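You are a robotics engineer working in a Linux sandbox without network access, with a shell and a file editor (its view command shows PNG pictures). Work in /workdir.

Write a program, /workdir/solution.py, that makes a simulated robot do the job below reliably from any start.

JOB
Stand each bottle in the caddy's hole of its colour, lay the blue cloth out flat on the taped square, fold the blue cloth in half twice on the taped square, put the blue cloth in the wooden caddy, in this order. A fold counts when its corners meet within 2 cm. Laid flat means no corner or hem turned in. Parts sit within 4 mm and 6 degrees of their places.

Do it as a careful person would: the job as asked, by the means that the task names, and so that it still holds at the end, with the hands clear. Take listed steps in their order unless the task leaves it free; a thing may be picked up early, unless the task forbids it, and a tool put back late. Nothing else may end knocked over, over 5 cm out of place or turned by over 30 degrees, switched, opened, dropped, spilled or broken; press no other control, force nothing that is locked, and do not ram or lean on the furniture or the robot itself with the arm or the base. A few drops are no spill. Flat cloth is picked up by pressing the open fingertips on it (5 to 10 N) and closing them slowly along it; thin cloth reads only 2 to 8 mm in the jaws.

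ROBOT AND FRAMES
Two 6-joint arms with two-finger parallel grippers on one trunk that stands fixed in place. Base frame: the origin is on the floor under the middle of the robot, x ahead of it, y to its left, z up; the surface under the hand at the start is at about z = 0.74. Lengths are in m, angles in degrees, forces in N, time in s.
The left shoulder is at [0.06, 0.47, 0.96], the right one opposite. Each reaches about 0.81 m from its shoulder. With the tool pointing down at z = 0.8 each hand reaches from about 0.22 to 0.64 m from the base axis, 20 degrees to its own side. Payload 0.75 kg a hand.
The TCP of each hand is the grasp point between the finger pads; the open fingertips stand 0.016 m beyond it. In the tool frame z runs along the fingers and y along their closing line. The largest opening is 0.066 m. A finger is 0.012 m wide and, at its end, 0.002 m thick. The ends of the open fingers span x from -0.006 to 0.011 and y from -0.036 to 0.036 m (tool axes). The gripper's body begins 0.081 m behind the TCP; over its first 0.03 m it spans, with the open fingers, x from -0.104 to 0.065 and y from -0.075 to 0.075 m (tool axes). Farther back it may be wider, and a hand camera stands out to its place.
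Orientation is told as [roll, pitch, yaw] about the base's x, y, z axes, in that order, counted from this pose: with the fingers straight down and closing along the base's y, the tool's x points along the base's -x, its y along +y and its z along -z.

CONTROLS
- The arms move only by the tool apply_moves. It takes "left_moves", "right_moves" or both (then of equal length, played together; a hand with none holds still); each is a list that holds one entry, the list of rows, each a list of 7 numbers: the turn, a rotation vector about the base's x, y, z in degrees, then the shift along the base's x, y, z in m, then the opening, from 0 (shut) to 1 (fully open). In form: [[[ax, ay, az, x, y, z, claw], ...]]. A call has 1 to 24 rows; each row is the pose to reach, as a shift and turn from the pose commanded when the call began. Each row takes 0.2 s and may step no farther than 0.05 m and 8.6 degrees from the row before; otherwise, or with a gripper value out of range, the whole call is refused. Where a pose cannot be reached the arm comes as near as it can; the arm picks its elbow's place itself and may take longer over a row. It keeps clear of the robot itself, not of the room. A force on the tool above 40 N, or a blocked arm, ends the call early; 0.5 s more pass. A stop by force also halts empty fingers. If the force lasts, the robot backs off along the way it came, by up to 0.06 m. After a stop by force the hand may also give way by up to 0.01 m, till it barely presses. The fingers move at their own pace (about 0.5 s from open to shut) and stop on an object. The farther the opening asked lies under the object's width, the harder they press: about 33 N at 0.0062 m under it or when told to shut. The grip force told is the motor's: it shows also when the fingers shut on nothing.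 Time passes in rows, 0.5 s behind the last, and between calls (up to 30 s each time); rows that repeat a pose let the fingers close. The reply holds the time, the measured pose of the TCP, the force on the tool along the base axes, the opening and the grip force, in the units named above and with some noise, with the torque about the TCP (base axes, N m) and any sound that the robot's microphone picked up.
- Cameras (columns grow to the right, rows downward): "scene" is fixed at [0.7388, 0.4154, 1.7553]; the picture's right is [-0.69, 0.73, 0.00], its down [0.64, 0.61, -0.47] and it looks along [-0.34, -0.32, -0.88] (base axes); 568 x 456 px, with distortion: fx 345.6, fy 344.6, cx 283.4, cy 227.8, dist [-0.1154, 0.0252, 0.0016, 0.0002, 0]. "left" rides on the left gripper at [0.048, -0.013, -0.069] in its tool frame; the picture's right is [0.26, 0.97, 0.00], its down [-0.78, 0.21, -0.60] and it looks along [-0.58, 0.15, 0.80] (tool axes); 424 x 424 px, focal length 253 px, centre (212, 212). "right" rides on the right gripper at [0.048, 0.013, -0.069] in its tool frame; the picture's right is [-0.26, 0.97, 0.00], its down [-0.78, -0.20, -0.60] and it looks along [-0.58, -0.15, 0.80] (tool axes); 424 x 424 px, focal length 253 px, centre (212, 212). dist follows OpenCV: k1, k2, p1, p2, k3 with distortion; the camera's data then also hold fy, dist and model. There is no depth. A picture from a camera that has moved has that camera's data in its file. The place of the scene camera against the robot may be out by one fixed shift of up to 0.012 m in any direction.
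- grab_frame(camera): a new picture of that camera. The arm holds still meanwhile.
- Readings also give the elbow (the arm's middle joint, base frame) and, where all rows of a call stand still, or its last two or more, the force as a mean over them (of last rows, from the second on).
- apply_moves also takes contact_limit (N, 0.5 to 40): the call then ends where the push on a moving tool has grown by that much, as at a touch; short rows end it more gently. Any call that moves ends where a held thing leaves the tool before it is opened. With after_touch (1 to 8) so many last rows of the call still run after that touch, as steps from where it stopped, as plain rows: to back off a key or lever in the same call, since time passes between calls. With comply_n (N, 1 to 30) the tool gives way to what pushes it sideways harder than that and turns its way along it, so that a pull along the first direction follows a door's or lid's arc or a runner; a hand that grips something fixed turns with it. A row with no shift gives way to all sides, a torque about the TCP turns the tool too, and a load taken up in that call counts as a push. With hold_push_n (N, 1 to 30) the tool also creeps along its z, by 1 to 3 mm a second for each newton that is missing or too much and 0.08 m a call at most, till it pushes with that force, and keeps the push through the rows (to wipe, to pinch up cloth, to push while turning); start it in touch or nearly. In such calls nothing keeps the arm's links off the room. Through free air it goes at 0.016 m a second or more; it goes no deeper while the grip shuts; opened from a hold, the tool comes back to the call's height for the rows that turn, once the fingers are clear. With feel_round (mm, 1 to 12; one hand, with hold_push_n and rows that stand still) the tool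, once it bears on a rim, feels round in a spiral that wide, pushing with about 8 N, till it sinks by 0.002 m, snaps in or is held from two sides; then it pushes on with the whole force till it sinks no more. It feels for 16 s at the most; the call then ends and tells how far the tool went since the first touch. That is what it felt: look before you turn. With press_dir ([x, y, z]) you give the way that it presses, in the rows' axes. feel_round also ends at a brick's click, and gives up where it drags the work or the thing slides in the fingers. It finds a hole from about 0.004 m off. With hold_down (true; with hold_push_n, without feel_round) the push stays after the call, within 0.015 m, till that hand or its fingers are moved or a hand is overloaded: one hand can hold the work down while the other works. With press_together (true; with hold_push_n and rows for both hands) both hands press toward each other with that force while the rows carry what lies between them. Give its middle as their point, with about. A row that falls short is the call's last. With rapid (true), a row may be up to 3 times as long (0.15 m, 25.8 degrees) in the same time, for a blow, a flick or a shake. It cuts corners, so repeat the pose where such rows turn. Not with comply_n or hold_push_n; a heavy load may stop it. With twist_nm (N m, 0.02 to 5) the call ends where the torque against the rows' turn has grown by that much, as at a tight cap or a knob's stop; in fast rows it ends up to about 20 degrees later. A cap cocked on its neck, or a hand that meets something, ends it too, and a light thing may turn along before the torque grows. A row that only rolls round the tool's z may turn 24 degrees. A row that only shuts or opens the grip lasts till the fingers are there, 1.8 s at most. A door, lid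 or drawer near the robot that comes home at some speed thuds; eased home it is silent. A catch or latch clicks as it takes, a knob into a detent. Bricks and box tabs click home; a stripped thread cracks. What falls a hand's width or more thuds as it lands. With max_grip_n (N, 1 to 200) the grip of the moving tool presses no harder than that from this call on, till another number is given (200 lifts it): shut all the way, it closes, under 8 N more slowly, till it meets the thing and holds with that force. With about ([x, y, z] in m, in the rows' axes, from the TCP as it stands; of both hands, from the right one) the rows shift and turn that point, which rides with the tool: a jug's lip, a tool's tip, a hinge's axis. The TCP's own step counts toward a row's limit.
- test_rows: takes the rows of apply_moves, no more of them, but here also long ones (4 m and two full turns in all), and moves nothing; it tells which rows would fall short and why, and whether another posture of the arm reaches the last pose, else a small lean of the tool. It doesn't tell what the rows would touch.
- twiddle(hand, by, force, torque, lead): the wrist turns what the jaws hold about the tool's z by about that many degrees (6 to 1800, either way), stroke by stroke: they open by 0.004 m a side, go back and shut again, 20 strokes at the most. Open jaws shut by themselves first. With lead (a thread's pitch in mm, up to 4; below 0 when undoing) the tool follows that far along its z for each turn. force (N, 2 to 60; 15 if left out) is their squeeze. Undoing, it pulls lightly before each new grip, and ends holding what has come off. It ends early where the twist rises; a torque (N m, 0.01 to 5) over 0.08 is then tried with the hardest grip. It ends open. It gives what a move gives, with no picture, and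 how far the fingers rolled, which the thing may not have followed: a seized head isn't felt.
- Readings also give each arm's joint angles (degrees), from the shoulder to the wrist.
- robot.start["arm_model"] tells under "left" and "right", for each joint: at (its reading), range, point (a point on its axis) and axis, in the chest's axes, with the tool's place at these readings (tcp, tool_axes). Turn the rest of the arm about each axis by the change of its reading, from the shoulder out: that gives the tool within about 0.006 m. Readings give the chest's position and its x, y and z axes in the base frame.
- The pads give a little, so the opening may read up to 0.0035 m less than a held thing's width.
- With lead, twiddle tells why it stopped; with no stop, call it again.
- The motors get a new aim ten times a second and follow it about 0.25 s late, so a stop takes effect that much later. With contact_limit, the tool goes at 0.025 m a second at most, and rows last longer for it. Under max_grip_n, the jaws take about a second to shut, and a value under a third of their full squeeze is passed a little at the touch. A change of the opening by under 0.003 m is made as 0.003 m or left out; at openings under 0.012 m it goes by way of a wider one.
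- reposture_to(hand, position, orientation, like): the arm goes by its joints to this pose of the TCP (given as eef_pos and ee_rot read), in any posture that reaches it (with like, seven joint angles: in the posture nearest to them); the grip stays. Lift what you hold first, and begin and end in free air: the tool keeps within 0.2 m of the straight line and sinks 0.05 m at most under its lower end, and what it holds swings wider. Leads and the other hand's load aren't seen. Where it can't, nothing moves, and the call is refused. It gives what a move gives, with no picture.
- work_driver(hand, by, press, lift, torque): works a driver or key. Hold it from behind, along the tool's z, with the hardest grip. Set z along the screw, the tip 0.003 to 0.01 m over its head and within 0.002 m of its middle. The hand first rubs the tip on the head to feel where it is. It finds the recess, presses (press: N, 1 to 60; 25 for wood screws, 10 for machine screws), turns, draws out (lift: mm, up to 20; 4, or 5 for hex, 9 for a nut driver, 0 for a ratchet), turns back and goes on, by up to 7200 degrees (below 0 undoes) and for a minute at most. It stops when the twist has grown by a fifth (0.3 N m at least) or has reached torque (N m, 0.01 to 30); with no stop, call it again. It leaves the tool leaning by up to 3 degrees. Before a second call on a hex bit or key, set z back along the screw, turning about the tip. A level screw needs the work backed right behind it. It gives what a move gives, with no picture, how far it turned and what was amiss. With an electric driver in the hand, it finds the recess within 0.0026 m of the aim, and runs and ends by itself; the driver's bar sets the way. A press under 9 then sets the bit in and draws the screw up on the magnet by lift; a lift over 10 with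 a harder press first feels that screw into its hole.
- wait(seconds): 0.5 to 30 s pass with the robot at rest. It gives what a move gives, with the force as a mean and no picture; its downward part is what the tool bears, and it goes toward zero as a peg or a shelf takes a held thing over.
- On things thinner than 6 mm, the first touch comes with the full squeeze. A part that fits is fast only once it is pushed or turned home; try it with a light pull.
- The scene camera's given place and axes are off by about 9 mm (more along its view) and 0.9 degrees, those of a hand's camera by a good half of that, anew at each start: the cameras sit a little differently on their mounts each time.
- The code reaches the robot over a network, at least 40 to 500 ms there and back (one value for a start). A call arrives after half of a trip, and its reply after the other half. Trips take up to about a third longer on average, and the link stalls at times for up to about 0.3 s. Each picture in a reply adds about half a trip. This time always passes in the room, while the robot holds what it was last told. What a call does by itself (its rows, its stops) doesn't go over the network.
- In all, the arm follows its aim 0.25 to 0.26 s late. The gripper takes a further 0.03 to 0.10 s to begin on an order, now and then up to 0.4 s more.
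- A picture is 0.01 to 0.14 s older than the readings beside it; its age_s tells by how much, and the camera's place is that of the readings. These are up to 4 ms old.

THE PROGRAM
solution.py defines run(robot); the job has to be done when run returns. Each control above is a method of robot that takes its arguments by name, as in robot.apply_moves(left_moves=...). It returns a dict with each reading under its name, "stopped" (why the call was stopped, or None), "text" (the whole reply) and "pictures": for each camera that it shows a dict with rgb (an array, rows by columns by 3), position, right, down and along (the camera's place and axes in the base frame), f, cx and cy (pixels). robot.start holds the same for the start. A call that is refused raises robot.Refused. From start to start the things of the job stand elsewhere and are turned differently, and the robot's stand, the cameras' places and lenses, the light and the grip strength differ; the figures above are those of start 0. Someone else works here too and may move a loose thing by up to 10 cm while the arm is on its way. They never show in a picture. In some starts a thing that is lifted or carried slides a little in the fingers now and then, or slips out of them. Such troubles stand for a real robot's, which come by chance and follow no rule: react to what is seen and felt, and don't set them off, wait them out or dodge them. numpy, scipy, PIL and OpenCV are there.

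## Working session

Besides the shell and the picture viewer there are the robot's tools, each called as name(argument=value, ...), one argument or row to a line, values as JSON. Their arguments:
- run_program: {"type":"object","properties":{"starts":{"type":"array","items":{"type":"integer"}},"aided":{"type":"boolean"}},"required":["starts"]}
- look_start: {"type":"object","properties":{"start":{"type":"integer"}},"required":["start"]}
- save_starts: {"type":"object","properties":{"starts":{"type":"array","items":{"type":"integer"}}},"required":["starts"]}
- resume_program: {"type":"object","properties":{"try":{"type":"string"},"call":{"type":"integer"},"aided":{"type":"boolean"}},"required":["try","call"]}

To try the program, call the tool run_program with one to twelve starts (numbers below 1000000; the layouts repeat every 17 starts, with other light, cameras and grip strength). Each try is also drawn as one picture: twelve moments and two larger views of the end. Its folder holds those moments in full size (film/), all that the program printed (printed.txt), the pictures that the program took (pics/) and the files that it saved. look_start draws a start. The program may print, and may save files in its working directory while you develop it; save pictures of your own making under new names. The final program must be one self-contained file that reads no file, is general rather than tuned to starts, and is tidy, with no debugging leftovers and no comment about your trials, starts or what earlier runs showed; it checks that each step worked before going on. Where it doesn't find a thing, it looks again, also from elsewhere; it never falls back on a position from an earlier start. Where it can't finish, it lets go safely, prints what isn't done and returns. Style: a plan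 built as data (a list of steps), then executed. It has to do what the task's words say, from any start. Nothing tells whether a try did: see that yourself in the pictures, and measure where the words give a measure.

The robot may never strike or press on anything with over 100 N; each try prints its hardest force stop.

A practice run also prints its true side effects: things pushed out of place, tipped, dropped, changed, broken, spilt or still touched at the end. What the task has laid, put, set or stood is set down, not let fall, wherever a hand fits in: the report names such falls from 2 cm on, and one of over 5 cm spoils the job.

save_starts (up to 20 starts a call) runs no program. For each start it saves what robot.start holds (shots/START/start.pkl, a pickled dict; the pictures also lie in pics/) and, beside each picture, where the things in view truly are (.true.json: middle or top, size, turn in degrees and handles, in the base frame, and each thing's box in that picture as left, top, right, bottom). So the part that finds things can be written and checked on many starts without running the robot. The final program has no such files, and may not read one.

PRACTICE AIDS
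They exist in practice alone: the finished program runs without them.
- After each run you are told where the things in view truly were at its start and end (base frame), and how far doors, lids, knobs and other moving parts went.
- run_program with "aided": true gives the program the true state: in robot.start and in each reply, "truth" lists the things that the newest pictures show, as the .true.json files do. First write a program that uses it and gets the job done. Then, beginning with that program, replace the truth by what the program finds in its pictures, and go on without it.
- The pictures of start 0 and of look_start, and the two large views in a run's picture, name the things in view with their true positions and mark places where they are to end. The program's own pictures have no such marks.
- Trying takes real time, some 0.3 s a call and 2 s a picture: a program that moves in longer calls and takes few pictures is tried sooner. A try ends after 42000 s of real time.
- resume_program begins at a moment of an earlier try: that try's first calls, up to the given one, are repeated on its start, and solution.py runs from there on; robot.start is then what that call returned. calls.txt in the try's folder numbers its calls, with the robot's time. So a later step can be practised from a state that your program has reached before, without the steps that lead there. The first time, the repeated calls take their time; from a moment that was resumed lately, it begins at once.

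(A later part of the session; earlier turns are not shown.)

run_program(
  starts=[24,25,26,27,28,29,30,31,32,33,34,35],
  aided=true,
)

```text
start 24: the program ran to its end; ended at 686 s after 441 calls; force stops 0; side effects: none; picture: runs/026_start24/film.png
truly, at the start (base frame, m): white squeeze bottle middle [0.281, -0.391, 0.794], turned -109.0 degrees; violet squeeze bottle middle [0.271, -0.213, 0.794], turned -37.0 degrees; teal squeeze bottle middle [0.373, -0.566, 0.794], turned 80.0 degrees; black squeeze bottle middle [0.283, -0.311, 0.794], turned 166.0 degrees; blue cloth middle [0.624, 0.342, 0.758], its own corners [[0.656, 0.337, 0.741], [0.698, 0.29, 0.743], [0.625, 0.294, 0.758], [0.539, 0.437, 0.741]], 28% lying open; taped square top [0.432, 0.0, 0.74], turned -90.0 degrees; wooden caddy top [0.475, -0.35, 0.745], turned -90.0 degrees; yellow t-shirt middle [0.367, 0.338, 0.762], its own corners (two of the hem, then the upper outer ends) [[0.344, 0.389, 0.743], [0.373, 0.334, 0.742], [0.305, 0.306, 0.741], [0.482, 0.382, 0.741]], the middle of its top edge [0.402, 0.293, 0.742], 22% lying open; wooden caddy middle [0.447, -0.35, 0.756], turned -90.0 degrees
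truly, at the end (base frame, m): white squeeze bottle middle [0.366, -0.267, 0.799], turned -75.0 degrees; violet squeeze bottle middle [0.366, -0.323, 0.799], turned -42.0 degrees; teal squeeze bottle middle [0.366, -0.378, 0.799], turned 144.0 degrees; black squeeze bottle middle [0.366, -0.433, 0.799], turned 178.0 degrees; blue cloth middle [0.371, 0.012, 0.745], its own corners [[0.32, -0.059, 0.744], [0.324, -0.053, 0.752], [0.284, -0.021, 0.743], [0.301, -0.001, 0.747]], 29% lying open; taped square top [0.432, 0.0, 0.74], turned -90.0 degrees; wooden caddy top [0.475, -0.35, 0.745], turned -90.0 degrees; canvas post middle [0.342, 0.506, 0.766], turned 180.0 degrees; yellow t-shirt middle [0.367, 0.338, 0.762], its own corners (two of the hem, then the upper outer ends) [[0.344, 0.389, 0.743], [0.373, 0.334, 0.742], [0.305, 0.306, 0.741], [0.482, 0.382, 0.741]], the middle of its top edge [0.402, 0.293, 0.742], 22% lying open; canvas post middle [0.392, 0.506, 0.766], turned 180.0 degrees; steel ball middle [0.342, 0.554, 0.76], turned 180.0 degrees; canvas post middle [0.442, 0.506, 0.766], turned 180.0 degrees; wooden caddy middle [0.447, -0.35, 0.756], turned -90.0 degrees; steel ball middle [0.392, 0.554, 0.76], turned 180.0 degrees; steel ball middle [0.442, 0.554, 0.76], turned 180.0 degrees; canvas post middle [0.492, 0.506, 0.766], turned 180.0 degrees
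stand each bottle in its hole: the white bottle may have been moved
lay the cloth flat on the square: stopped in row 3 (right hand): the held thing left the tool; the commanded pose is now the measured one
lay the cloth flat on the square: the fingers have not caught the cloth
lay the cloth flat on the square: the fingers have not caught the cloth
lay the cloth flat on the square: stopped in row 3 (left hand): the held thing left the tool; the commanded pose is now the measured one
lay the cloth flat on the square: the fingers have not caught the cloth
fold the cloth in half again: the fingers have not caught the cloth
fold the cloth in half again: the fingers have not caught the cloth
fold the cloth in half again: the fingers have not caught the cloth
Not done: lay the cloth flat on the square; fold the cloth in half; fold the cloth in half again; put the cloth in the caddy; take the hands clear

start 25: the program ran to its end; ended at 677 s after 442 calls; force stops 0; side effects: none; picture: runs/026_start25/film.png
truly, at the start (base frame, m): white squeeze bottle middle [0.284, -0.285, 0.794], turned -177.0 degrees; violet squeeze bottle middle [0.286, -0.228, 0.794], turned -152.0 degrees; teal squeeze bottle middle [0.267, -0.426, 0.794], turned 76.0 degrees; black squeeze bottle middle [0.28, -0.522, 0.794], turned -153.0 degrees; blue cloth middle [0.6, 0.345, 0.753], its own corners [[0.631, 0.347, 0.741], [0.679, 0.306, 0.741], [0.56, 0.266, 0.741], [0.505, 0.451, 0.741]], 37% lying open; taped square top [0.432, 0.0, 0.74], turned -90.0 degrees; wooden caddy top [0.475, -0.35, 0.745], turned -90.0 degrees; wooden caddy middle [0.447, -0.35, 0.756], turned -90.0 degrees; yellow t-shirt middle [0.367, 0.338, 0.762], its own corners (two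 of the hem, then the upper outer ends) [[0.344, 0.389, 0.743], [0.373, 0.334, 0.742], [0.305, 0.306, 0.741], [0.482, 0.382, 0.741]], the middle of its top edge [0.402, 0.293, 0.742], 22% lying open
truly, at the end (base frame, m): white squeeze bottle middle [0.363, -0.267, 0.799], turned -164.0 degrees; violet squeeze bottle middle [0.364, -0.323, 0.799], turned -155.0 degrees; teal squeeze bottle middle [0.363, -0.379, 0.799], turned 113.0 degrees; black squeeze bottle middle [0.365, -0.435, 0.799], turned -92.0 degrees; blue cloth middle [0.476, -0.359, 0.754], its own corners [[0.409, -0.291, 0.747], [0.449, -0.304, 0.763], [0.448, -0.279, 0.75], [0.425, -0.283, 0.746]], 28% lying open; taped square top [0.432, 0.0, 0.74], turned -90.0 degrees; wooden caddy top [0.475, -0.35, 0.745], turned -90.0 degrees; canvas post middle [0.342, 0.506, 0.766], turned 180.0 degrees; yellow t-shirt middle [0.367, 0.338, 0.762], its own corners (two of the hem, then the upper outer ends) [[0.344, 0.389, 0.743], [0.373, 0.334, 0.742], [0.305, 0.306, 0.741], [0.482, 0.382, 0.741]], the middle of its top edge [0.402, 0.293, 0.742], 22% lying open; canvas post middle [0.392, 0.506, 0.766], turned 180.0 degrees; steel ball middle [0.342, 0.554, 0.76], turned 180.0 degrees; canvas post middle [0.442, 0.506, 0.766], turned 180.0 degrees; wooden caddy middle [0.446, -0.35, 0.756], turned -90.0 degrees; steel ball middle [0.392, 0.554, 0.76], turned 180.0 degrees; steel ball middle [0.442, 0.554, 0.76], turned 180.0 degrees; canvas post middle [0.492, 0.506, 0.766], turned 180.0 degrees
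lay the cloth flat on the square: stopped in row 3 (left hand): the held thing left the tool; the commanded pose is now the measured one
lay the cloth flat on the square: the fingers have not caught the cloth
lay the cloth flat on the square: stopped in row 3 (right hand): the held thing left the tool; the commanded pose is now the measured one
lay the cloth flat on the square: the fingers have not caught the cloth
lay the cloth flat on the square: stopped in row 3 (left hand): the held thing left the tool; the commanded pose is now the measured one
Not done: lay the cloth flat on the square; fold the cloth in half; fold the cloth in half again; put the cloth in the caddy; take the hands clear

start 26: the program ran to its end; ended at 738 s after 460 calls; force stops 0; side effects: none; picture: runs/026_start26/film.png
truly, at the start (base frame, m): white squeeze bottle middle [0.273, -0.414, 0.794], turned 14.0 degrees; violet squeeze bottle middle [0.273, -0.294, 0.794], turned -92.0 degrees; teal squeeze bottle middle [0.306, -0.534, 0.794], turned 5.0 degrees; black squeeze bottle middle [0.29, -0.352, 0.794], turned -5.0 degrees; blue cloth middle [0.567, 0.361, 0.757], its own corners [[0.593, 0.371, 0.741], [0.634, 0.263, 0.763], [0.587, 0.404, 0.767], [0.513, 0.47, 0.742]], 31% lying open; taped square top [0.432, 0.0, 0.74], turned -90.0 degrees; wooden caddy top [0.475, -0.35, 0.745], turned -90.0 degrees; wooden caddy middle [0.447, -0.35, 0.756], turned -90.0 degrees; yellow t-shirt middle [0.367, 0.338, 0.762], its own corners (two of the hem, then the upper outer ends) [[0.344, 0.389, 0.743], [0.373, 0.334, 0.742], [0.305, 0.306, 0.741], [0.482, 0.382, 0.741]], the middle of its top edge [0.402, 0.293, 0.742], 22% lying open
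truly, at the end (base frame, m): white squeeze bottle middle [0.363, -0.264, 0.799], turned 52.0 degrees; violet squeeze bottle middle [0.363, -0.32, 0.799], turned 24.0 degrees; teal squeeze bottle middle [0.363, -0.376, 0.799], turned 86.0 degrees; black squeeze bottle middle [0.363, -0.433, 0.799], turned 14.0 degrees; blue cloth middle [0.437, -0.013, 0.741], its own corners [[0.33, -0.16, 0.749], [0.295, 0.11, 0.742], [0.547, 0.14, 0.741], [0.568, -0.124, 0.753]], 100% lying open; taped square top [0.432, 0.0, 0.74], turned -90.0 degrees; wooden caddy top [0.474, -0.349, 0.745], turned -90.0 degrees; canvas post middle [0.342, 0.506, 0.766], turned 180.0 degrees; yellow t-shirt middle [0.367, 0.338, 0.762], its own corners (two of the hem, then the upper outer ends) [[0.344, 0.389, 0.743], [0.373, 0.334, 0.742], [0.305, 0.306, 0.741], [0.482, 0.382, 0.741]], the middle of its top edge [0.402, 0.293, 0.742], 22% lying open; canvas post middle [0.392, 0.506, 0.766], turned 180.0 degrees; steel ball middle [0.342, 0.554, 0.76], turned 180.0 degrees; canvas post middle [0.442, 0.506, 0.766], turned 180.0 degrees; wooden caddy middle [0.446, -0.349, 0.756], turned -90.0 degrees; steel ball middle [0.392, 0.554, 0.76], turned 180.0 degrees; steel ball middle [0.442, 0.554, 0.76], turned 180.0 degrees; canvas post middle [0.492, 0.506, 0.766], turned 180.0 degrees
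stand each bottle in its hole: the white bottle may have been moved
lay the cloth flat on the square: stopped in row 3 (right hand): the held thing left the tool; the commanded pose is now the measured one
fold the cloth in half again: the fingers have not caught the cloth
fold the cloth in half again: the fingers have not caught the cloth
fold the cloth in half again: the fingers have not caught the cloth
Not done: fold the cloth in half; fold the cloth in half again; put the cloth in the caddy; take the hands clear

start 27: the program ran to its end; ended at 784 s after 419 calls; force stops 0; side effects: none; picture: runs/026_start27/film.png
truly, at the start (base frame, m): white squeeze bottle middle [0.264, -0.428, 0.794], turned 82.0 degrees; violet squeeze bottle middle [0.285, -0.254, 0.794], turned 159.0 degrees; teal squeeze bottle middle [0.34, -0.55, 0.794], turned 38.0 degrees; black squeeze bottle middle [0.295, -0.314, 0.794], turned 176.0 degrees; blue cloth middle [0.613, 0.335, 0.762], its own corners [[0.635, 0.346, 0.741], [0.66, 0.231, 0.741], [0.653, 0.345, 0.798], [0.528, 0.386, 0.741]], 30% lying open; taped square top [0.432, 0.0, 0.74], turned -90.0 degrees; wooden caddy top [0.475, -0.35, 0.745], turned -90.0 degrees; wooden caddy middle [0.447, -0.35, 0.756], turned -90.0 degrees; yellow t-shirt middle [0.367, 0.338, 0.762], its own corners (two of the hem, then the upper outer ends) [[0.344, 0.389, 0.743], [0.373, 0.334, 0.742], [0.305, 0.306, 0.741], [0.482, 0.382, 0.741]], the middle of its top edge [0.402, 0.293, 0.742], 22% lying open
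truly, at the end (base frame, m): white squeeze bottle middle [0.366, -0.267, 0.799], turned 115.0 degrees; violet squeeze bottle middle [0.366, -0.321, 0.799], turned -28.0 degrees; teal squeeze bottle middle [0.367, -0.379, 0.799], turned 101.0 degrees; black squeeze bottle middle [0.367, -0.434, 0.799], turned -142.0 degrees; blue cloth middle [0.374, 0.01, 0.746], its own corners [[0.291, -0.024, 0.75], [0.29, -0.016, 0.741], [0.316, -0.055, 0.741], [0.322, -0.048, 0.743]], 29% lying open; taped square top [0.432, 0.0, 0.74], turned -90.0 degrees; wooden caddy top [0.476, -0.35, 0.745], turned -90.0 degrees; canvas post middle [0.342, 0.506, 0.766], turned 180.0 degrees; yellow t-shirt middle [0.367, 0.338, 0.762], its own corners (two of the hem, then the upper outer ends) [[0.344, 0.389, 0.743], [0.373, 0.334, 0.742], [0.305, 0.306, 0.741], [0.482, 0.382, 0.741]], the middle of its top edge [0.402, 0.293, 0.742], 22% lying open; canvas post middle [0.392, 0.506, 0.766], turned 180.0 degrees; steel ball middle [0.342, 0.554, 0.76], turned 180.0 degrees; canvas post middle [0.442, 0.506, 0.766], turned 180.0 degrees; wooden caddy middle [0.448, -0.35, 0.756], turned -90.0 degrees; steel ball middle [0.392, 0.554, 0.76], turned 180.0 degrees; steel ball middle [0.442, 0.554, 0.76], turned 180.0 degrees; canvas post middle [0.492, 0.506, 0.766], turned 180.0 degrees
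stand each bottle in its hole: the white bottle may have been moved
lay the cloth flat on the square: stopped in row 3 (right hand): the held thing left the tool; the commanded pose is now the measured one
lay the cloth flat on the square: stopped in row 3 (left hand): the held thing left the tool; the commanded pose is now the measured one
Not done: put the cloth in the caddy; take the hands clear

start 28: the program ran to its end; ended at 627 s after 369 calls; force stops 0; side effects: none; picture: runs/026_start28/film.png
truly, at the start (base frame, m): white squeeze bottle middle [0.369, -0.534, 0.794], turned -125.0 degrees; violet squeeze bottle middle [0.317, -0.239, 0.794], turned 8.0 degrees; teal squeeze bottle middle [0.319, -0.426, 0.794], turned -178.0 degrees; black squeeze bottle middle [0.318, -0.329, 0.794], turned -60.0 degrees; blue cloth middle [0.66, 0.342, 0.756], its own corners [[0.687, 0.364, 0.741], [0.733, 0.297, 0.755], [0.724, 0.338, 0.794], [0.547, 0.42, 0.741]], 32% lying open; taped square top [0.482, 0.0, 0.74], turned -90.0 degrees; wooden caddy top [0.525, -0.35, 0.745], turned -90.0 degrees; wooden caddy middle [0.497, -0.35, 0.756], turned -90.0 degrees; yellow t-shirt middle [0.417, 0.338, 0.762], its own corners (two of the hem, then the upper outer ends) [[0.394, 0.389, 0.743], [0.423, 0.334, 0.742], [0.355, 0.305, 0.741], [0.532, 0.382, 0.741]], the middle of its top edge [0.452, 0.293, 0.742], 22% lying open
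truly, at the end (base frame, m): white squeeze bottle middle [0.414, -0.267, 0.799], turned -63.0 degrees; violet squeeze bottle middle [0.415, -0.322, 0.799], turned 19.0 degrees; teal squeeze bottle middle [0.415, -0.379, 0.799], turned -133.0 degrees; black squeeze bottle middle [0.414, -0.435, 0.799], turned -43.0 degrees; blue cloth middle [0.564, 0.092, 0.746], its own corners [[0.475, 0.084, 0.741], [0.677, -0.041, 0.75], [0.442, 0.017, 0.741], [0.548, 0.26, 0.741]], 58% lying open; taped square top [0.482, 0.0, 0.74], turned -90.0 degrees; wooden caddy top [0.525, -0.35, 0.745], turned -90.0 degrees; canvas post middle [0.392, 0.506, 0.766], turned 180.0 degrees; yellow t-shirt middle [0.417, 0.338, 0.762], its own corners (two of the hem, then the upper outer ends) [[0.394, 0.389, 0.743], [0.423, 0.334, 0.742], [0.355, 0.305, 0.741], [0.532, 0.382, 0.741]], the middle of its top edge [0.452, 0.293, 0.742], 22% lying open; canvas post middle [0.442, 0.506, 0.766], turned 180.0 degrees; steel ball middle [0.392, 0.554, 0.76], turned 180.0 degrees; canvas post middle [0.492, 0.506, 0.766], turned 180.0 degrees; steel ball middle [0.442, 0.554, 0.76], turned 180.0 degrees; wooden caddy middle [0.497, -0.35, 0.756], turned -90.0 degrees; steel ball middle [0.492, 0.554, 0.76], turned 180.0 degrees; canvas post middle [0.542, 0.506, 0.766], turned 180.0 degrees
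stand each bottle in its hole: the white bottle may have been moved
lay the cloth flat on the square: stopped in row 3 (left hand): the held thing left the tool; the commanded pose is now the measured one
lay the cloth flat on the square: the fingers have not caught the cloth
lay the cloth flat on the square: the fingers have not caught the cloth
lay the cloth flat on the square: stopped in row 3 (right hand): the held thing left the tool; the commanded pose is now the measured one
lay the cloth flat on the square: the fingers have not caught the cloth
lay the cloth flat on the square: the fingers have not caught the cloth
lay the cloth flat on the square: the fingers have not caught the cloth
Not done: lay the cloth flat on the square; fold the cloth in half; fold the cloth in half again; put the cloth in the caddy; take the hands clear

start 29: the program ran to its end; ended at 616 s after 367 calls; force stops 0; side effects: none; picture: runs/026_start29/film.png
truly, at the start (base frame, m): white squeeze bottle middle [0.323, -0.564, 0.794], turned -179.0 degrees; violet squeeze bottle middle [0.273, -0.246, 0.794], turned -94.0 degrees; teal squeeze bottle middle [0.274, -0.399, 0.794], turned -169.0 degrees; black squeeze bottle middle [0.286, -0.313, 0.794], turned 179.0 degrees; blue cloth middle [0.593, 0.301, 0.752], its own corners [[0.635, 0.321, 0.741], [0.625, 0.212, 0.741], [0.561, 0.204, 0.746], [0.503, 0.41, 0.741]], 47% lying open; taped square top [0.432, 0.0, 0.74], turned -90.0 degrees; wooden caddy top [0.475, -0.35, 0.745], turned -90.0 degrees; wooden caddy middle [0.447, -0.35, 0.756], turned -90.0 degrees; yellow t-shirt middle [0.367, 0.338, 0.762], its own corners (two of the hem, then the upper outer ends) [[0.344, 0.389, 0.743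], [0.373, 0.334, 0.742], [0.305, 0.306, 0.741], [0.482, 0.382, 0.741]], the middle of its top edge [0.402, 0.293, 0.742], 22% lying open
truly, at the end (base frame, m): white squeeze bottle middle [0.364, -0.265, 0.799], turned -108.0 degrees; violet squeeze bottle middle [0.364, -0.322, 0.799], turned -65.0 degrees; teal squeeze bottle middle [0.364, -0.377, 0.799], turned -138.0 degrees; black squeeze bottle middle [0.365, -0.434, 0.799], turned -178.0 degrees; blue cloth middle [0.384, -0.024, 0.751], its own corners [[0.312, 0.053, 0.741], [0.496, -0.099, 0.76], [0.387, 0.088, 0.741], [0.367, -0.068, 0.741]], 41% lying open; taped square top [0.432, 0.0, 0.74], turned -90.0 degrees; wooden caddy top [0.475, -0.35, 0.745], turned -90.0 degrees; canvas post middle [0.342, 0.506, 0.766], turned 180.0 degrees; yellow t-shirt middle [0.367, 0.338, 0.762], its own corners (two of the hem, then the upper outer ends) [[0.344, 0.389, 0.743], [0.373, 0.334, 0.742], [0.305, 0.306, 0.741], [0.482, 0.382, 0.741]], the middle of its top edge [0.402, 0.293, 0.742], 22% lying open; canvas post middle [0.392, 0.506, 0.766], turned 180.0 degrees; steel ball middle [0.342, 0.554, 0.76], turned 180.0 degrees; canvas post middle [0.442, 0.506, 0.766], turned 180.0 degrees; wooden caddy middle [0.447, -0.35, 0.756], turned -90.0 degrees; steel ball middle [0.392, 0.554, 0.76], turned 180.0 degrees; steel ball middle [0.442, 0.554, 0.76], turned 180.0 degrees; canvas post middle [0.492, 0.506, 0.766], turned 180.0 degrees
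lay the cloth flat on the square: the fingers have not caught the cloth
lay the cloth flat on the square: stopped in row 3 (left hand): the held thing left the tool; the commanded pose is now the measured one
lay the cloth flat on the square: stopped in row 8 (left hand): the held thing left the tool; the commanded pose is now the measured one
lay the cloth flat on the square: the fingers have not caught the cloth
lay the cloth flat on the square: stopped in row 3 (right hand): the held thing left the tool; the commanded pose is now the measured one
lay the cloth flat on the square: stopped in row 3 (left hand): the held thing left the tool; the commanded pose is now the measured one
lay the cloth flat on the square: stopped in row 3 (left hand): the held thing left the tool; the commanded pose is now the measured one
Not done: lay the cloth flat on the square; fold the cloth in half; fold the cloth in half again; put the cloth in the caddy; take the hands clear

start 30: the program ran to its end; ended at 664 s after 425 calls; force stops 0; side effects: none; picture: runs/026_start30/film.png
truly, at the start (base frame, m): white squeeze bottle middle [0.359, -0.512, 0.794], turned 157.0 degrees; violet squeeze bottle middle [0.267, -0.386, 0.794], turned 134.0 degrees; teal squeeze bottle middle [0.286, -0.487, 0.794], turned -68.0 degrees; black squeeze bottle middle [0.267, -0.251, 0.794], turned 152.0 degrees; blue cloth middle [0.598, 0.334, 0.755], its own corners [[0.63, 0.341, 0.741], [0.674, 0.286, 0.743], [0.562, 0.406, 0.765], [0.497, 0.418, 0.741]], 32% lying open; taped square top [0.432, 0.0, 0.74], turned -90.0 degrees; wooden caddy top [0.475, -0.35, 0.745], turned -90.0 degrees; wooden caddy middle [0.447, -0.35, 0.756], turned -90.0 degrees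; yellow t-shirt middle [0.367, 0.338, 0.762], its own corners (two of the hem, then the upper outer ends) [[0.344, 0.389, 0.743], [0.373, 0.334, 0.742], [0.305, 0.306, 0.741], [0.482, 0.382, 0.741]], the middle of its top edge [0.402, 0.293, 0.742], 22% lying open
truly, at the end (base frame, m): white squeeze bottle middle [0.366, -0.266, 0.799], turned -140.0 degrees; violet squeeze bottle middle [0.365, -0.321, 0.799], turned 158.0 degrees; teal squeeze bottle middle [0.366, -0.378, 0.799], turned -15.0 degrees; black squeeze bottle middle [0.366, -0.433, 0.799], turned 152.0 degrees; blue cloth middle [0.516, 0.001, 0.749], its own corners [[0.515, 0.186, 0.762], [0.494, -0.029, 0.751], [0.53, -0.182, 0.758], [0.417, -0.012, 0.751]], 36% lying open; taped square top [0.432, 0.0, 0.74], turned -90.0 degrees; wooden caddy top [0.476, -0.35, 0.745], turned -90.0 degrees; canvas post middle [0.342, 0.506, 0.766], turned 180.0 degrees; yellow t-shirt middle [0.367, 0.338, 0.762], its own corners (two of the hem, then the upper outer ends) [[0.344, 0.389, 0.743], [0.373, 0.334, 0.742], [0.305, 0.306, 0.741], [0.482, 0.382, 0.741]], the middle of its top edge [0.402, 0.293, 0.742], 22% lying open; canvas post middle [0.392, 0.506, 0.766], turned 180.0 degrees; steel ball middle [0.342, 0.554, 0.76], turned 180.0 degrees; canvas post middle [0.442, 0.506, 0.766], turned 180.0 degrees; steel ball middle [0.392, 0.554, 0.76], turned 180.0 degrees; wooden caddy middle [0.448, -0.35, 0.756], turned -90.0 degrees; steel ball middle [0.442, 0.554, 0.76], turned 180.0 degrees; canvas post middle [0.492, 0.506, 0.766], turned 180.0 degrees
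stand each bottle in its hole: the white bottle may have been moved
lay the cloth flat on the square: the trailing cloth shows no tip to take
lay the cloth flat on the square: stopped in row 3 (right hand): the held thing left the tool; the commanded pose is now the measured one
lay the cloth flat on the square: the fingers have not caught the cloth
lay the cloth flat on the square: the fingers have not caught the cloth
lay the cloth flat on the square: the fingers have not caught the cloth
Not done: lay the cloth flat on the square; fold the cloth in half; fold the cloth in half again; put the cloth in the caddy; take the hands clear

start 31: the program ran to its end; ended at 698 s after 430 calls; force stops 0; side effects: none; picture: runs/026_start31/film.png
truly, at the start (base frame, m): white squeeze bottle middle [0.285, -0.322, 0.794], turned 165.0 degrees; violet squeeze bottle middle [0.287, -0.261, 0.794], turned -25.0 degrees; teal squeeze bottle middle [0.26, -0.401, 0.794], turned -76.0 degrees; black squeeze bottle middle [0.409, -0.543, 0.794], turned -70.0 degrees; blue cloth middle [0.635, 0.329, 0.752], its own corners [[0.654, 0.33, 0.741], [0.69, 0.265, 0.741], [0.663, 0.387, 0.743], [0.557, 0.447, 0.741]], 32% lying open; taped square top [0.432, 0.0, 0.74], turned -90.0 degrees; wooden caddy top [0.475, -0.35, 0.745], turned -90.0 degrees; wooden caddy middle [0.447, -0.35, 0.756], turned -90.0 degrees; yellow t-shirt middle [0.367, 0.338, 0.762], its own corners (two of the hem, then the upper outer ends) [[0.344, 0.389, 0.743], [0.373, 0.334, 0.742], [0.305, 0.306, 0.741], [0.482, 0.382, 0.741]], the middle of its top edge [0.402, 0.293, 0.742], 22% lying open; folded yellow t-shirt middle [0.755, -0.113, 0.771], turned -89.0 degrees
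truly, at the end (base frame, m): white squeeze bottle middle [0.364, -0.265, 0.799], turned 135.0 degrees; violet squeeze bottle middle [0.364, -0.321, 0.799], turned -22.0 degrees; teal squeeze bottle middle [0.366, -0.378, 0.799], turned -51.0 degrees; black squeeze bottle middle [0.364, -0.433, 0.799], turned -11.0 degrees; blue cloth middle [0.51, 0.078, 0.751], its own corners [[0.498, 0.044, 0.744], [0.538, -0.029, 0.741], [0.353, 0.085, 0.741], [0.55, 0.17, 0.741]], 51% lying open; taped square top [0.432, 0.0, 0.74], turned -90.0 degrees; wooden caddy top [0.476, -0.35, 0.745], turned -90.0 degrees; canvas post middle [0.342, 0.506, 0.766], turned 180.0 degrees; yellow t-shirt middle [0.367, 0.338, 0.762], its own corners (two of the hem, then the upper outer ends) [[0.344, 0.389, 0.743], [0.373, 0.334, 0.742], [0.305, 0.306, 0.741], [0.482, 0.382, 0.741]], the middle of its top edge [0.402, 0.293, 0.742], 22% lying open; canvas post middle [0.392, 0.506, 0.766], turned 180.0 degrees; steel ball middle [0.342, 0.554, 0.76], turned 180.0 degrees; canvas post middle [0.442, 0.506, 0.766], turned 180.0 degrees; wooden caddy middle [0.447, -0.35, 0.756], turned -90.0 degrees; steel ball middle [0.392, 0.554, 0.76], turned 180.0 degrees; steel ball middle [0.442, 0.554, 0.76], turned 180.0 degrees; canvas post middle [0.492, 0.506, 0.766], turned 180.0 degrees
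stand each bottle in its hole: stopped in row 7 (right hand): the held thing left the tool; the commanded pose is now the measured one
lay the cloth flat on the square: the fingers have not caught the cloth
lay the cloth flat on the square: stopped in row 3 (right hand): the held thing left the tool; the commanded pose is now the measured one
lay the cloth flat on the square: the fingers have not caught the cloth
lay the cloth flat on the square: the fingers have not caught the cloth
lay the cloth flat on the square: the fingers have not caught the cloth
Not done: lay the cloth flat on the square; fold the cloth in half; fold the cloth in half again; put the cloth in the caddy; take the hands clear

start 32: the program ran to its end; ended at 577 s after 376 calls; force stops 0; side effects: none; picture: runs/026_start32/film.png
truly, at the start (base frame, m): white squeeze bottle middle [0.272, -0.4, 0.794], turned -113.0 degrees; violet squeeze bottle middle [0.293, -0.238, 0.794], turned -23.0 degrees; teal squeeze bottle middle [0.356, -0.541, 0.794], turned 86.0 degrees; black squeeze bottle middle [0.291, -0.303, 0.794], turned 178.0 degrees; blue cloth middle [0.6, 0.326, 0.761], its own corners [[0.62, 0.335, 0.741], [0.66, 0.24, 0.766], [0.644, 0.33, 0.785], [0.509, 0.393, 0.741]], 25% lying open; taped square top [0.432, 0.0, 0.74], turned -90.0 degrees; wooden caddy top [0.475, -0.35, 0.745], turned -90.0 degrees; wooden caddy middle [0.447, -0.35, 0.756], turned -90.0 degrees; yellow t-shirt middle [0.367, 0.338, 0.762], its own corners (two of the hem, then the upper outer ends) [[0.344, 0.389, 0.743], [0.373, 0.334, 0.742], [0.305, 0.306, 0.741], [0.482, 0.382, 0.741]], the middle of its top edge [0.402, 0.293, 0.742], 22% lying open
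truly, at the end (base frame, m): white squeeze bottle middle [0.367, -0.267, 0.799], turned -68.0 degrees; violet squeeze bottle middle [0.367, -0.323, 0.799], turned 98.0 degrees; teal squeeze bottle middle [0.366, -0.378, 0.799], turned 147.0 degrees; black squeeze bottle middle [0.366, -0.434, 0.799], turned -171.0 degrees; blue cloth middle [0.481, -0.354, 0.749], its own corners [[0.544, -0.289, 0.75], [0.535, -0.293, 0.746], [0.537, -0.286, 0.747], [0.54, -0.285, 0.749]], 28% lying open; taped square top [0.432, 0.0, 0.74], turned -90.0 degrees; wooden caddy top [0.476, -0.35, 0.745], turned -90.0 degrees; canvas post middle [0.342, 0.506, 0.766], turned 180.0 degrees; yellow t-shirt middle [0.367, 0.338, 0.762], its own corners (two of the hem, then the upper outer ends) [[0.344, 0.389, 0.743], [0.373, 0.334, 0.742], [0.305, 0.306, 0.741], [0.482, 0.382, 0.741]], the middle of its top edge [0.402, 0.293, 0.742], 22% lying open; canvas post middle [0.392, 0.506, 0.766], turned 180.0 degrees; steel ball middle [0.342, 0.554, 0.76], turned 180.0 degrees; canvas post middle [0.442, 0.506, 0.766], turned 180.0 degrees; wooden caddy middle [0.447, -0.35, 0.756], turned -90.0 degrees; steel ball middle [0.392, 0.554, 0.76], turned -180.0 degrees; steel ball middle [0.442, 0.554, 0.76], turned -180.0 degrees; canvas post middle [0.492, 0.506, 0.766], turned 180.0 degrees
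lay the cloth flat on the square: stopped in row 3 (right hand): the held thing left the tool; the commanded pose is now the measured one
fold the cloth in half again: the fingers have not caught the cloth
All steps are done.

start 33: the program ran to its end; ended at 677 s after 412 calls; force stops 0; side effects: none; picture: runs/026_start33/film.png
truly, at the start (base frame, m): white squeeze bottle middle [0.263, -0.338, 0.794], turned 164.0 degrees; violet squeeze bottle middle [0.272, -0.231, 0.794], turned 156.0 degrees; teal squeeze bottle middle [0.461, -0.556, 0.794], turned -145.0 degrees; black squeeze bottle middle [0.326, -0.573, 0.794], turned -173.0 degrees; blue cloth middle [0.586, 0.317, 0.761], its own corners [[0.619, 0.326, 0.741], [0.665, 0.276, 0.747], [0.589, 0.283, 0.793], [0.481, 0.377, 0.741]], 28% lying open; taped square top [0.432, 0.0, 0.74], turned -90.0 degrees; wooden caddy top [0.475, -0.35, 0.745], turned -90.0 degrees; wooden caddy middle [0.447, -0.35, 0.756], turned -90.0 degrees; yellow t-shirt middle [0.367, 0.338, 0.762], its own corners (two of the hem, then the upper outer ends) [[0.344, 0.389, 0.743], [0.373, 0.334, 0.742], [0.305, 0.306, 0.741], [0.482, 0.382, 0.742]], the middle of its top edge [0.402, 0.293, 0.742], 22% lying open
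truly, at the end (base frame, m): white squeeze bottle middle [0.364, -0.265, 0.799], turned -175.0 degrees; violet squeeze bottle middle [0.364, -0.322, 0.799], turned 151.0 degrees; teal squeeze bottle middle [0.366, -0.379, 0.799], turned -86.0 degrees; black squeeze bottle middle [0.364, -0.435, 0.799], turned -105.0 degrees; blue cloth middle [0.505, 0.009, 0.745], its own corners [[0.352, 0.015, 0.742], [0.547, -0.165, 0.758], [0.445, -0.017, 0.741], [0.534, 0.192, 0.748]], 65% lying open; taped square top [0.432, 0.0, 0.74], turned -90.0 degrees; wooden caddy top [0.475, -0.35, 0.745], turned -90.0 degrees; canvas post middle [0.342, 0.506, 0.766], turned 180.0 degrees; yellow t-shirt middle [0.367, 0.338, 0.762], its own corners (two of the hem, then the upper outer ends) [[0.344, 0.389, 0.743], [0.373, 0.334, 0.742], [0.305, 0.306, 0.741], [0.482, 0.382, 0.741]], the middle of its top edge [0.402, 0.293, 0.742], 22% lying open; canvas post middle [0.392, 0.506, 0.766], turned 180.0 degrees; wooden caddy middle [0.447, -0.35, 0.756], turned -90.0 degrees; steel ball middle [0.342, 0.554, 0.76], turned 180.0 degrees; canvas post middle [0.442, 0.506, 0.766], turned 180.0 degrees; steel ball middle [0.392, 0.554, 0.76], turned 180.0 degrees; steel ball middle [0.442, 0.554, 0.76], turned 180.0 degrees; canvas post middle [0.492, 0.506, 0.766], turned 180.0 degrees
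lay the cloth flat on the square: the fingers have not caught the cloth
lay the cloth flat on the square: the fingers have not caught the cloth
lay the cloth flat on the square: the fingers have not caught the cloth
lay the cloth flat on the square: the fingers have not caught the cloth
lay the cloth flat on the square: the fingers have not caught the cloth
lay the cloth flat on the square: the fingers have not caught the cloth
Not done: lay the cloth flat on the square; fold the cloth in half; fold the cloth in half again; put the cloth in the caddy; take the hands clear

start 34: the program ran to its end; ended at 774 s after 436 calls; force stops 0; side effects: none; picture: runs/026_start34/film.png
truly, at the start (base frame, m): white squeeze bottle middle [0.373, -0.534, 0.794], turned 179.0 degrees; violet squeeze bottle middle [0.285, -0.23, 0.794], turned 158.0 degrees; teal squeeze bottle middle [0.278, -0.46, 0.794], turned 123.0 degrees; black squeeze bottle middle [0.276, -0.34, 0.794], turned 120.0 degrees; blue cloth middle [0.598, 0.306, 0.754], its own corners [[0.627, 0.316, 0.741], [0.674, 0.26, 0.743], [0.549, 0.376, 0.774], [0.543, 0.421, 0.741]], 31% lying open; taped square top [0.432, 0.0, 0.74], turned -90.0 degrees; wooden caddy top [0.475, -0.35, 0.745], turned -90.0 degrees; wooden caddy middle [0.447, -0.35, 0.756], turned -90.0 degrees; yellow t-shirt middle [0.367, 0.338, 0.762], its own corners (two of the hem, then the upper outer ends) [[0.344, 0.389, 0.743], [0.373, 0.334, 0.742], [0.305, 0.306, 0.741], [0.482, 0.382, 0.741]], the middle of its top edge [0.402, 0.293, 0.742], 22% lying open
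truly, at the end (base frame, m): white squeeze bottle middle [0.366, -0.266, 0.799], turned -116.0 degrees; violet squeeze bottle middle [0.365, -0.323, 0.799], turned 157.0 degrees; teal squeeze bottle middle [0.366, -0.378, 0.799], turned 167.0 degrees; black squeeze bottle middle [0.366, -0.434, 0.799], turned 135.0 degrees; blue cloth middle [0.419, 0.019, 0.743], its own corners [[0.343, -0.1, 0.741], [0.354, -0.097, 0.749], [0.561, 0.031, 0.749], [0.559, 0.029, 0.741]], 52% lying open; taped square top [0.432, 0.0, 0.74], turned -90.0 degrees; wooden caddy top [0.475, -0.35, 0.745], turned -90.0 degrees; canvas post middle [0.342, 0.506, 0.766], turned 180.0 degrees; yellow t-shirt middle [0.367, 0.338, 0.762], its own corners (two of the hem, then the upper outer ends) [[0.344, 0.389, 0.743], [0.373, 0.334, 0.742], [0.305, 0.306, 0.741], [0.482, 0.382, 0.741]], the middle of its top edge [0.402, 0.293, 0.742], 22% lying open; canvas post middle [0.392, 0.506, 0.766], turned 180.0 degrees; steel ball middle [0.342, 0.554, 0.76], turned 180.0 degrees; wooden caddy middle [0.447, -0.35, 0.756], turned -90.0 degrees; canvas post middle [0.442, 0.506, 0.766], turned 180.0 degrees; steel ball middle [0.392, 0.554, 0.76], turned 180.0 degrees; steel ball middle [0.442, 0.554, 0.76], turned 180.0 degrees; canvas post middle [0.492, 0.506, 0.766], turned 180.0 degrees
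stand each bottle in its hole: the white bottle may have been moved
lay the cloth flat on the square: the fingers have not caught the cloth
fold the cloth in half again: the fingers have not caught the cloth
fold the cloth in half again: the fingers have not caught the cloth
fold the cloth in half again: the fingers have not caught the cloth
Not done: fold the cloth in half again; put the cloth in the caddy; take the hands clear

start 35: the program ran to its end; ended at 766 s after 323 calls; force stops 0; side effects: none; picture: runs/026_start35/film.png
truly, at the start (base frame, m): white squeeze bottle middle [0.284, -0.398, 0.794], turned 175.0 degrees; violet squeeze bottle middle [0.278, -0.226, 0.794], turned -119.0 degrees; teal squeeze bottle middle [0.374, -0.543, 0.794], turned -143.0 degrees; black squeeze bottle middle [0.291, -0.319, 0.794], turned 98.0 degrees; blue cloth middle [0.594, 0.364, 0.754], its own corners [[0.625, 0.37, 0.741], [0.676, 0.319, 0.746], [0.557, 0.425, 0.743], [0.476, 0.422, 0.747]], 30% lying open; taped square top [0.432, 0.0, 0.74], turned -90.0 degrees; wooden caddy top [0.475, -0.35, 0.745], turned -90.0 degrees; wooden caddy middle [0.447, -0.35, 0.756], turned -90.0 degrees; yellow t-shirt middle [0.367, 0.338, 0.762], its own corners (two of the hem, then the upper outer ends) [[0.344, 0.389, 0.743], [0.373, 0.334, 0.742], [0.305, 0.306, 0.741], [0.482, 0.382, 0.741]], the middle of its top edge [0.402, 0.293, 0.742], 22% lying open; folded yellow t-shirt middle [0.755, -0.113, 0.771], turned -89.0 degrees; folded yellow t-shirt middle [0.753, -0.11, 0.75], turned -91.0 degrees
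truly, at the end (base frame, m): white squeeze bottle middle [0.363, -0.265, 0.799], turned -149.0 degrees; violet squeeze bottle middle [0.364, -0.321, 0.799], turned -151.0 degrees; teal squeeze bottle middle [0.364, -0.377, 0.799], turned -85.0 degrees; black squeeze bottle middle [0.354, -0.546, 0.757], turned 180.0 degrees; blue cloth middle [0.594, 0.364, 0.754], its own corners [[0.625, 0.37, 0.741], [0.676, 0.319, 0.746], [0.557, 0.425, 0.743], [0.476, 0.422, 0.747]], 30% lying open; taped square top [0.432, 0.0, 0.74], turned -90.0 degrees; wooden caddy top [0.475, -0.35, 0.745], turned -90.0 degrees; canvas post middle [0.342, 0.506, 0.766], turned 180.0 degrees; yellow t-shirt middle [0.367, 0.338, 0.762], its own corners (two of the hem, then the upper outer ends) [[0.344, 0.389, 0.743], [0.373, 0.334, 0.742], [0.305, 0.306, 0.741], [0.482, 0.382, 0.741]], the middle of its top edge [0.402, 0.293, 0.742], 22% lying open; canvas post middle [0.392, 0.506, 0.766], turned 180.0 degrees; steel ball middle [0.342, 0.554, 0.76], turned 180.0 degrees; canvas post middle [0.442, 0.506, 0.766], turned 180.0 degrees; steel ball middle [0.392, 0.554, 0.76], turned -180.0 degrees; wooden caddy middle [0.447, -0.35, 0.756], turned -90.0 degrees; steel ball middle [0.442, 0.554, 0.76], turned -180.0 degrees; canvas post middle [0.492, 0.506, 0.766], turned 180.0 degrees
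stand each bottle in its hole: the white bottle may have been moved
stand each bottle in its hole: stopped in row 1 (right hand): the held thing left the tool; the commanded pose is now the measured one
stand each bottle in its hole: the caddy or a bottle is not to be seen
stand each bottle in its hole: the caddy or a bottle is not to be seen
stand each bottle in its hole: the caddy or a bottle is not to be seen
stand each bottle in its hole: the caddy or a bottle is not to be seen
stand each bottle in its hole: the caddy or a bottle is not to be seen
stand each bottle in its hole: the caddy or a bottle is not to be seen
stand each bottle in its hole: the caddy or a bottle is not to be seen
stand each bottle in its hole: the caddy or a bottle is not to be seen
stand each bottle in its hole: the caddy or a bottle is not to be seen
stand each bottle in its hole: the caddy or a bottle is not to be seen
stand each bottle in its hole: the caddy or a bottle is not to be seen
stand each bottle in its hole: the caddy or a bottle is not to be seen
stand each bottle in its hole: the caddy or a bottle is not to be seen
stand each bottle in its hole: the caddy or a bottle is not to be seen
stand each bottle in its hole: the caddy or a bottle is not to be seen
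Not done: stand each bottle in its hole; lay the cloth flat on the square; fold the cloth in half; fold the cloth in half again; put the cloth in the caddy; take the hands clear
```

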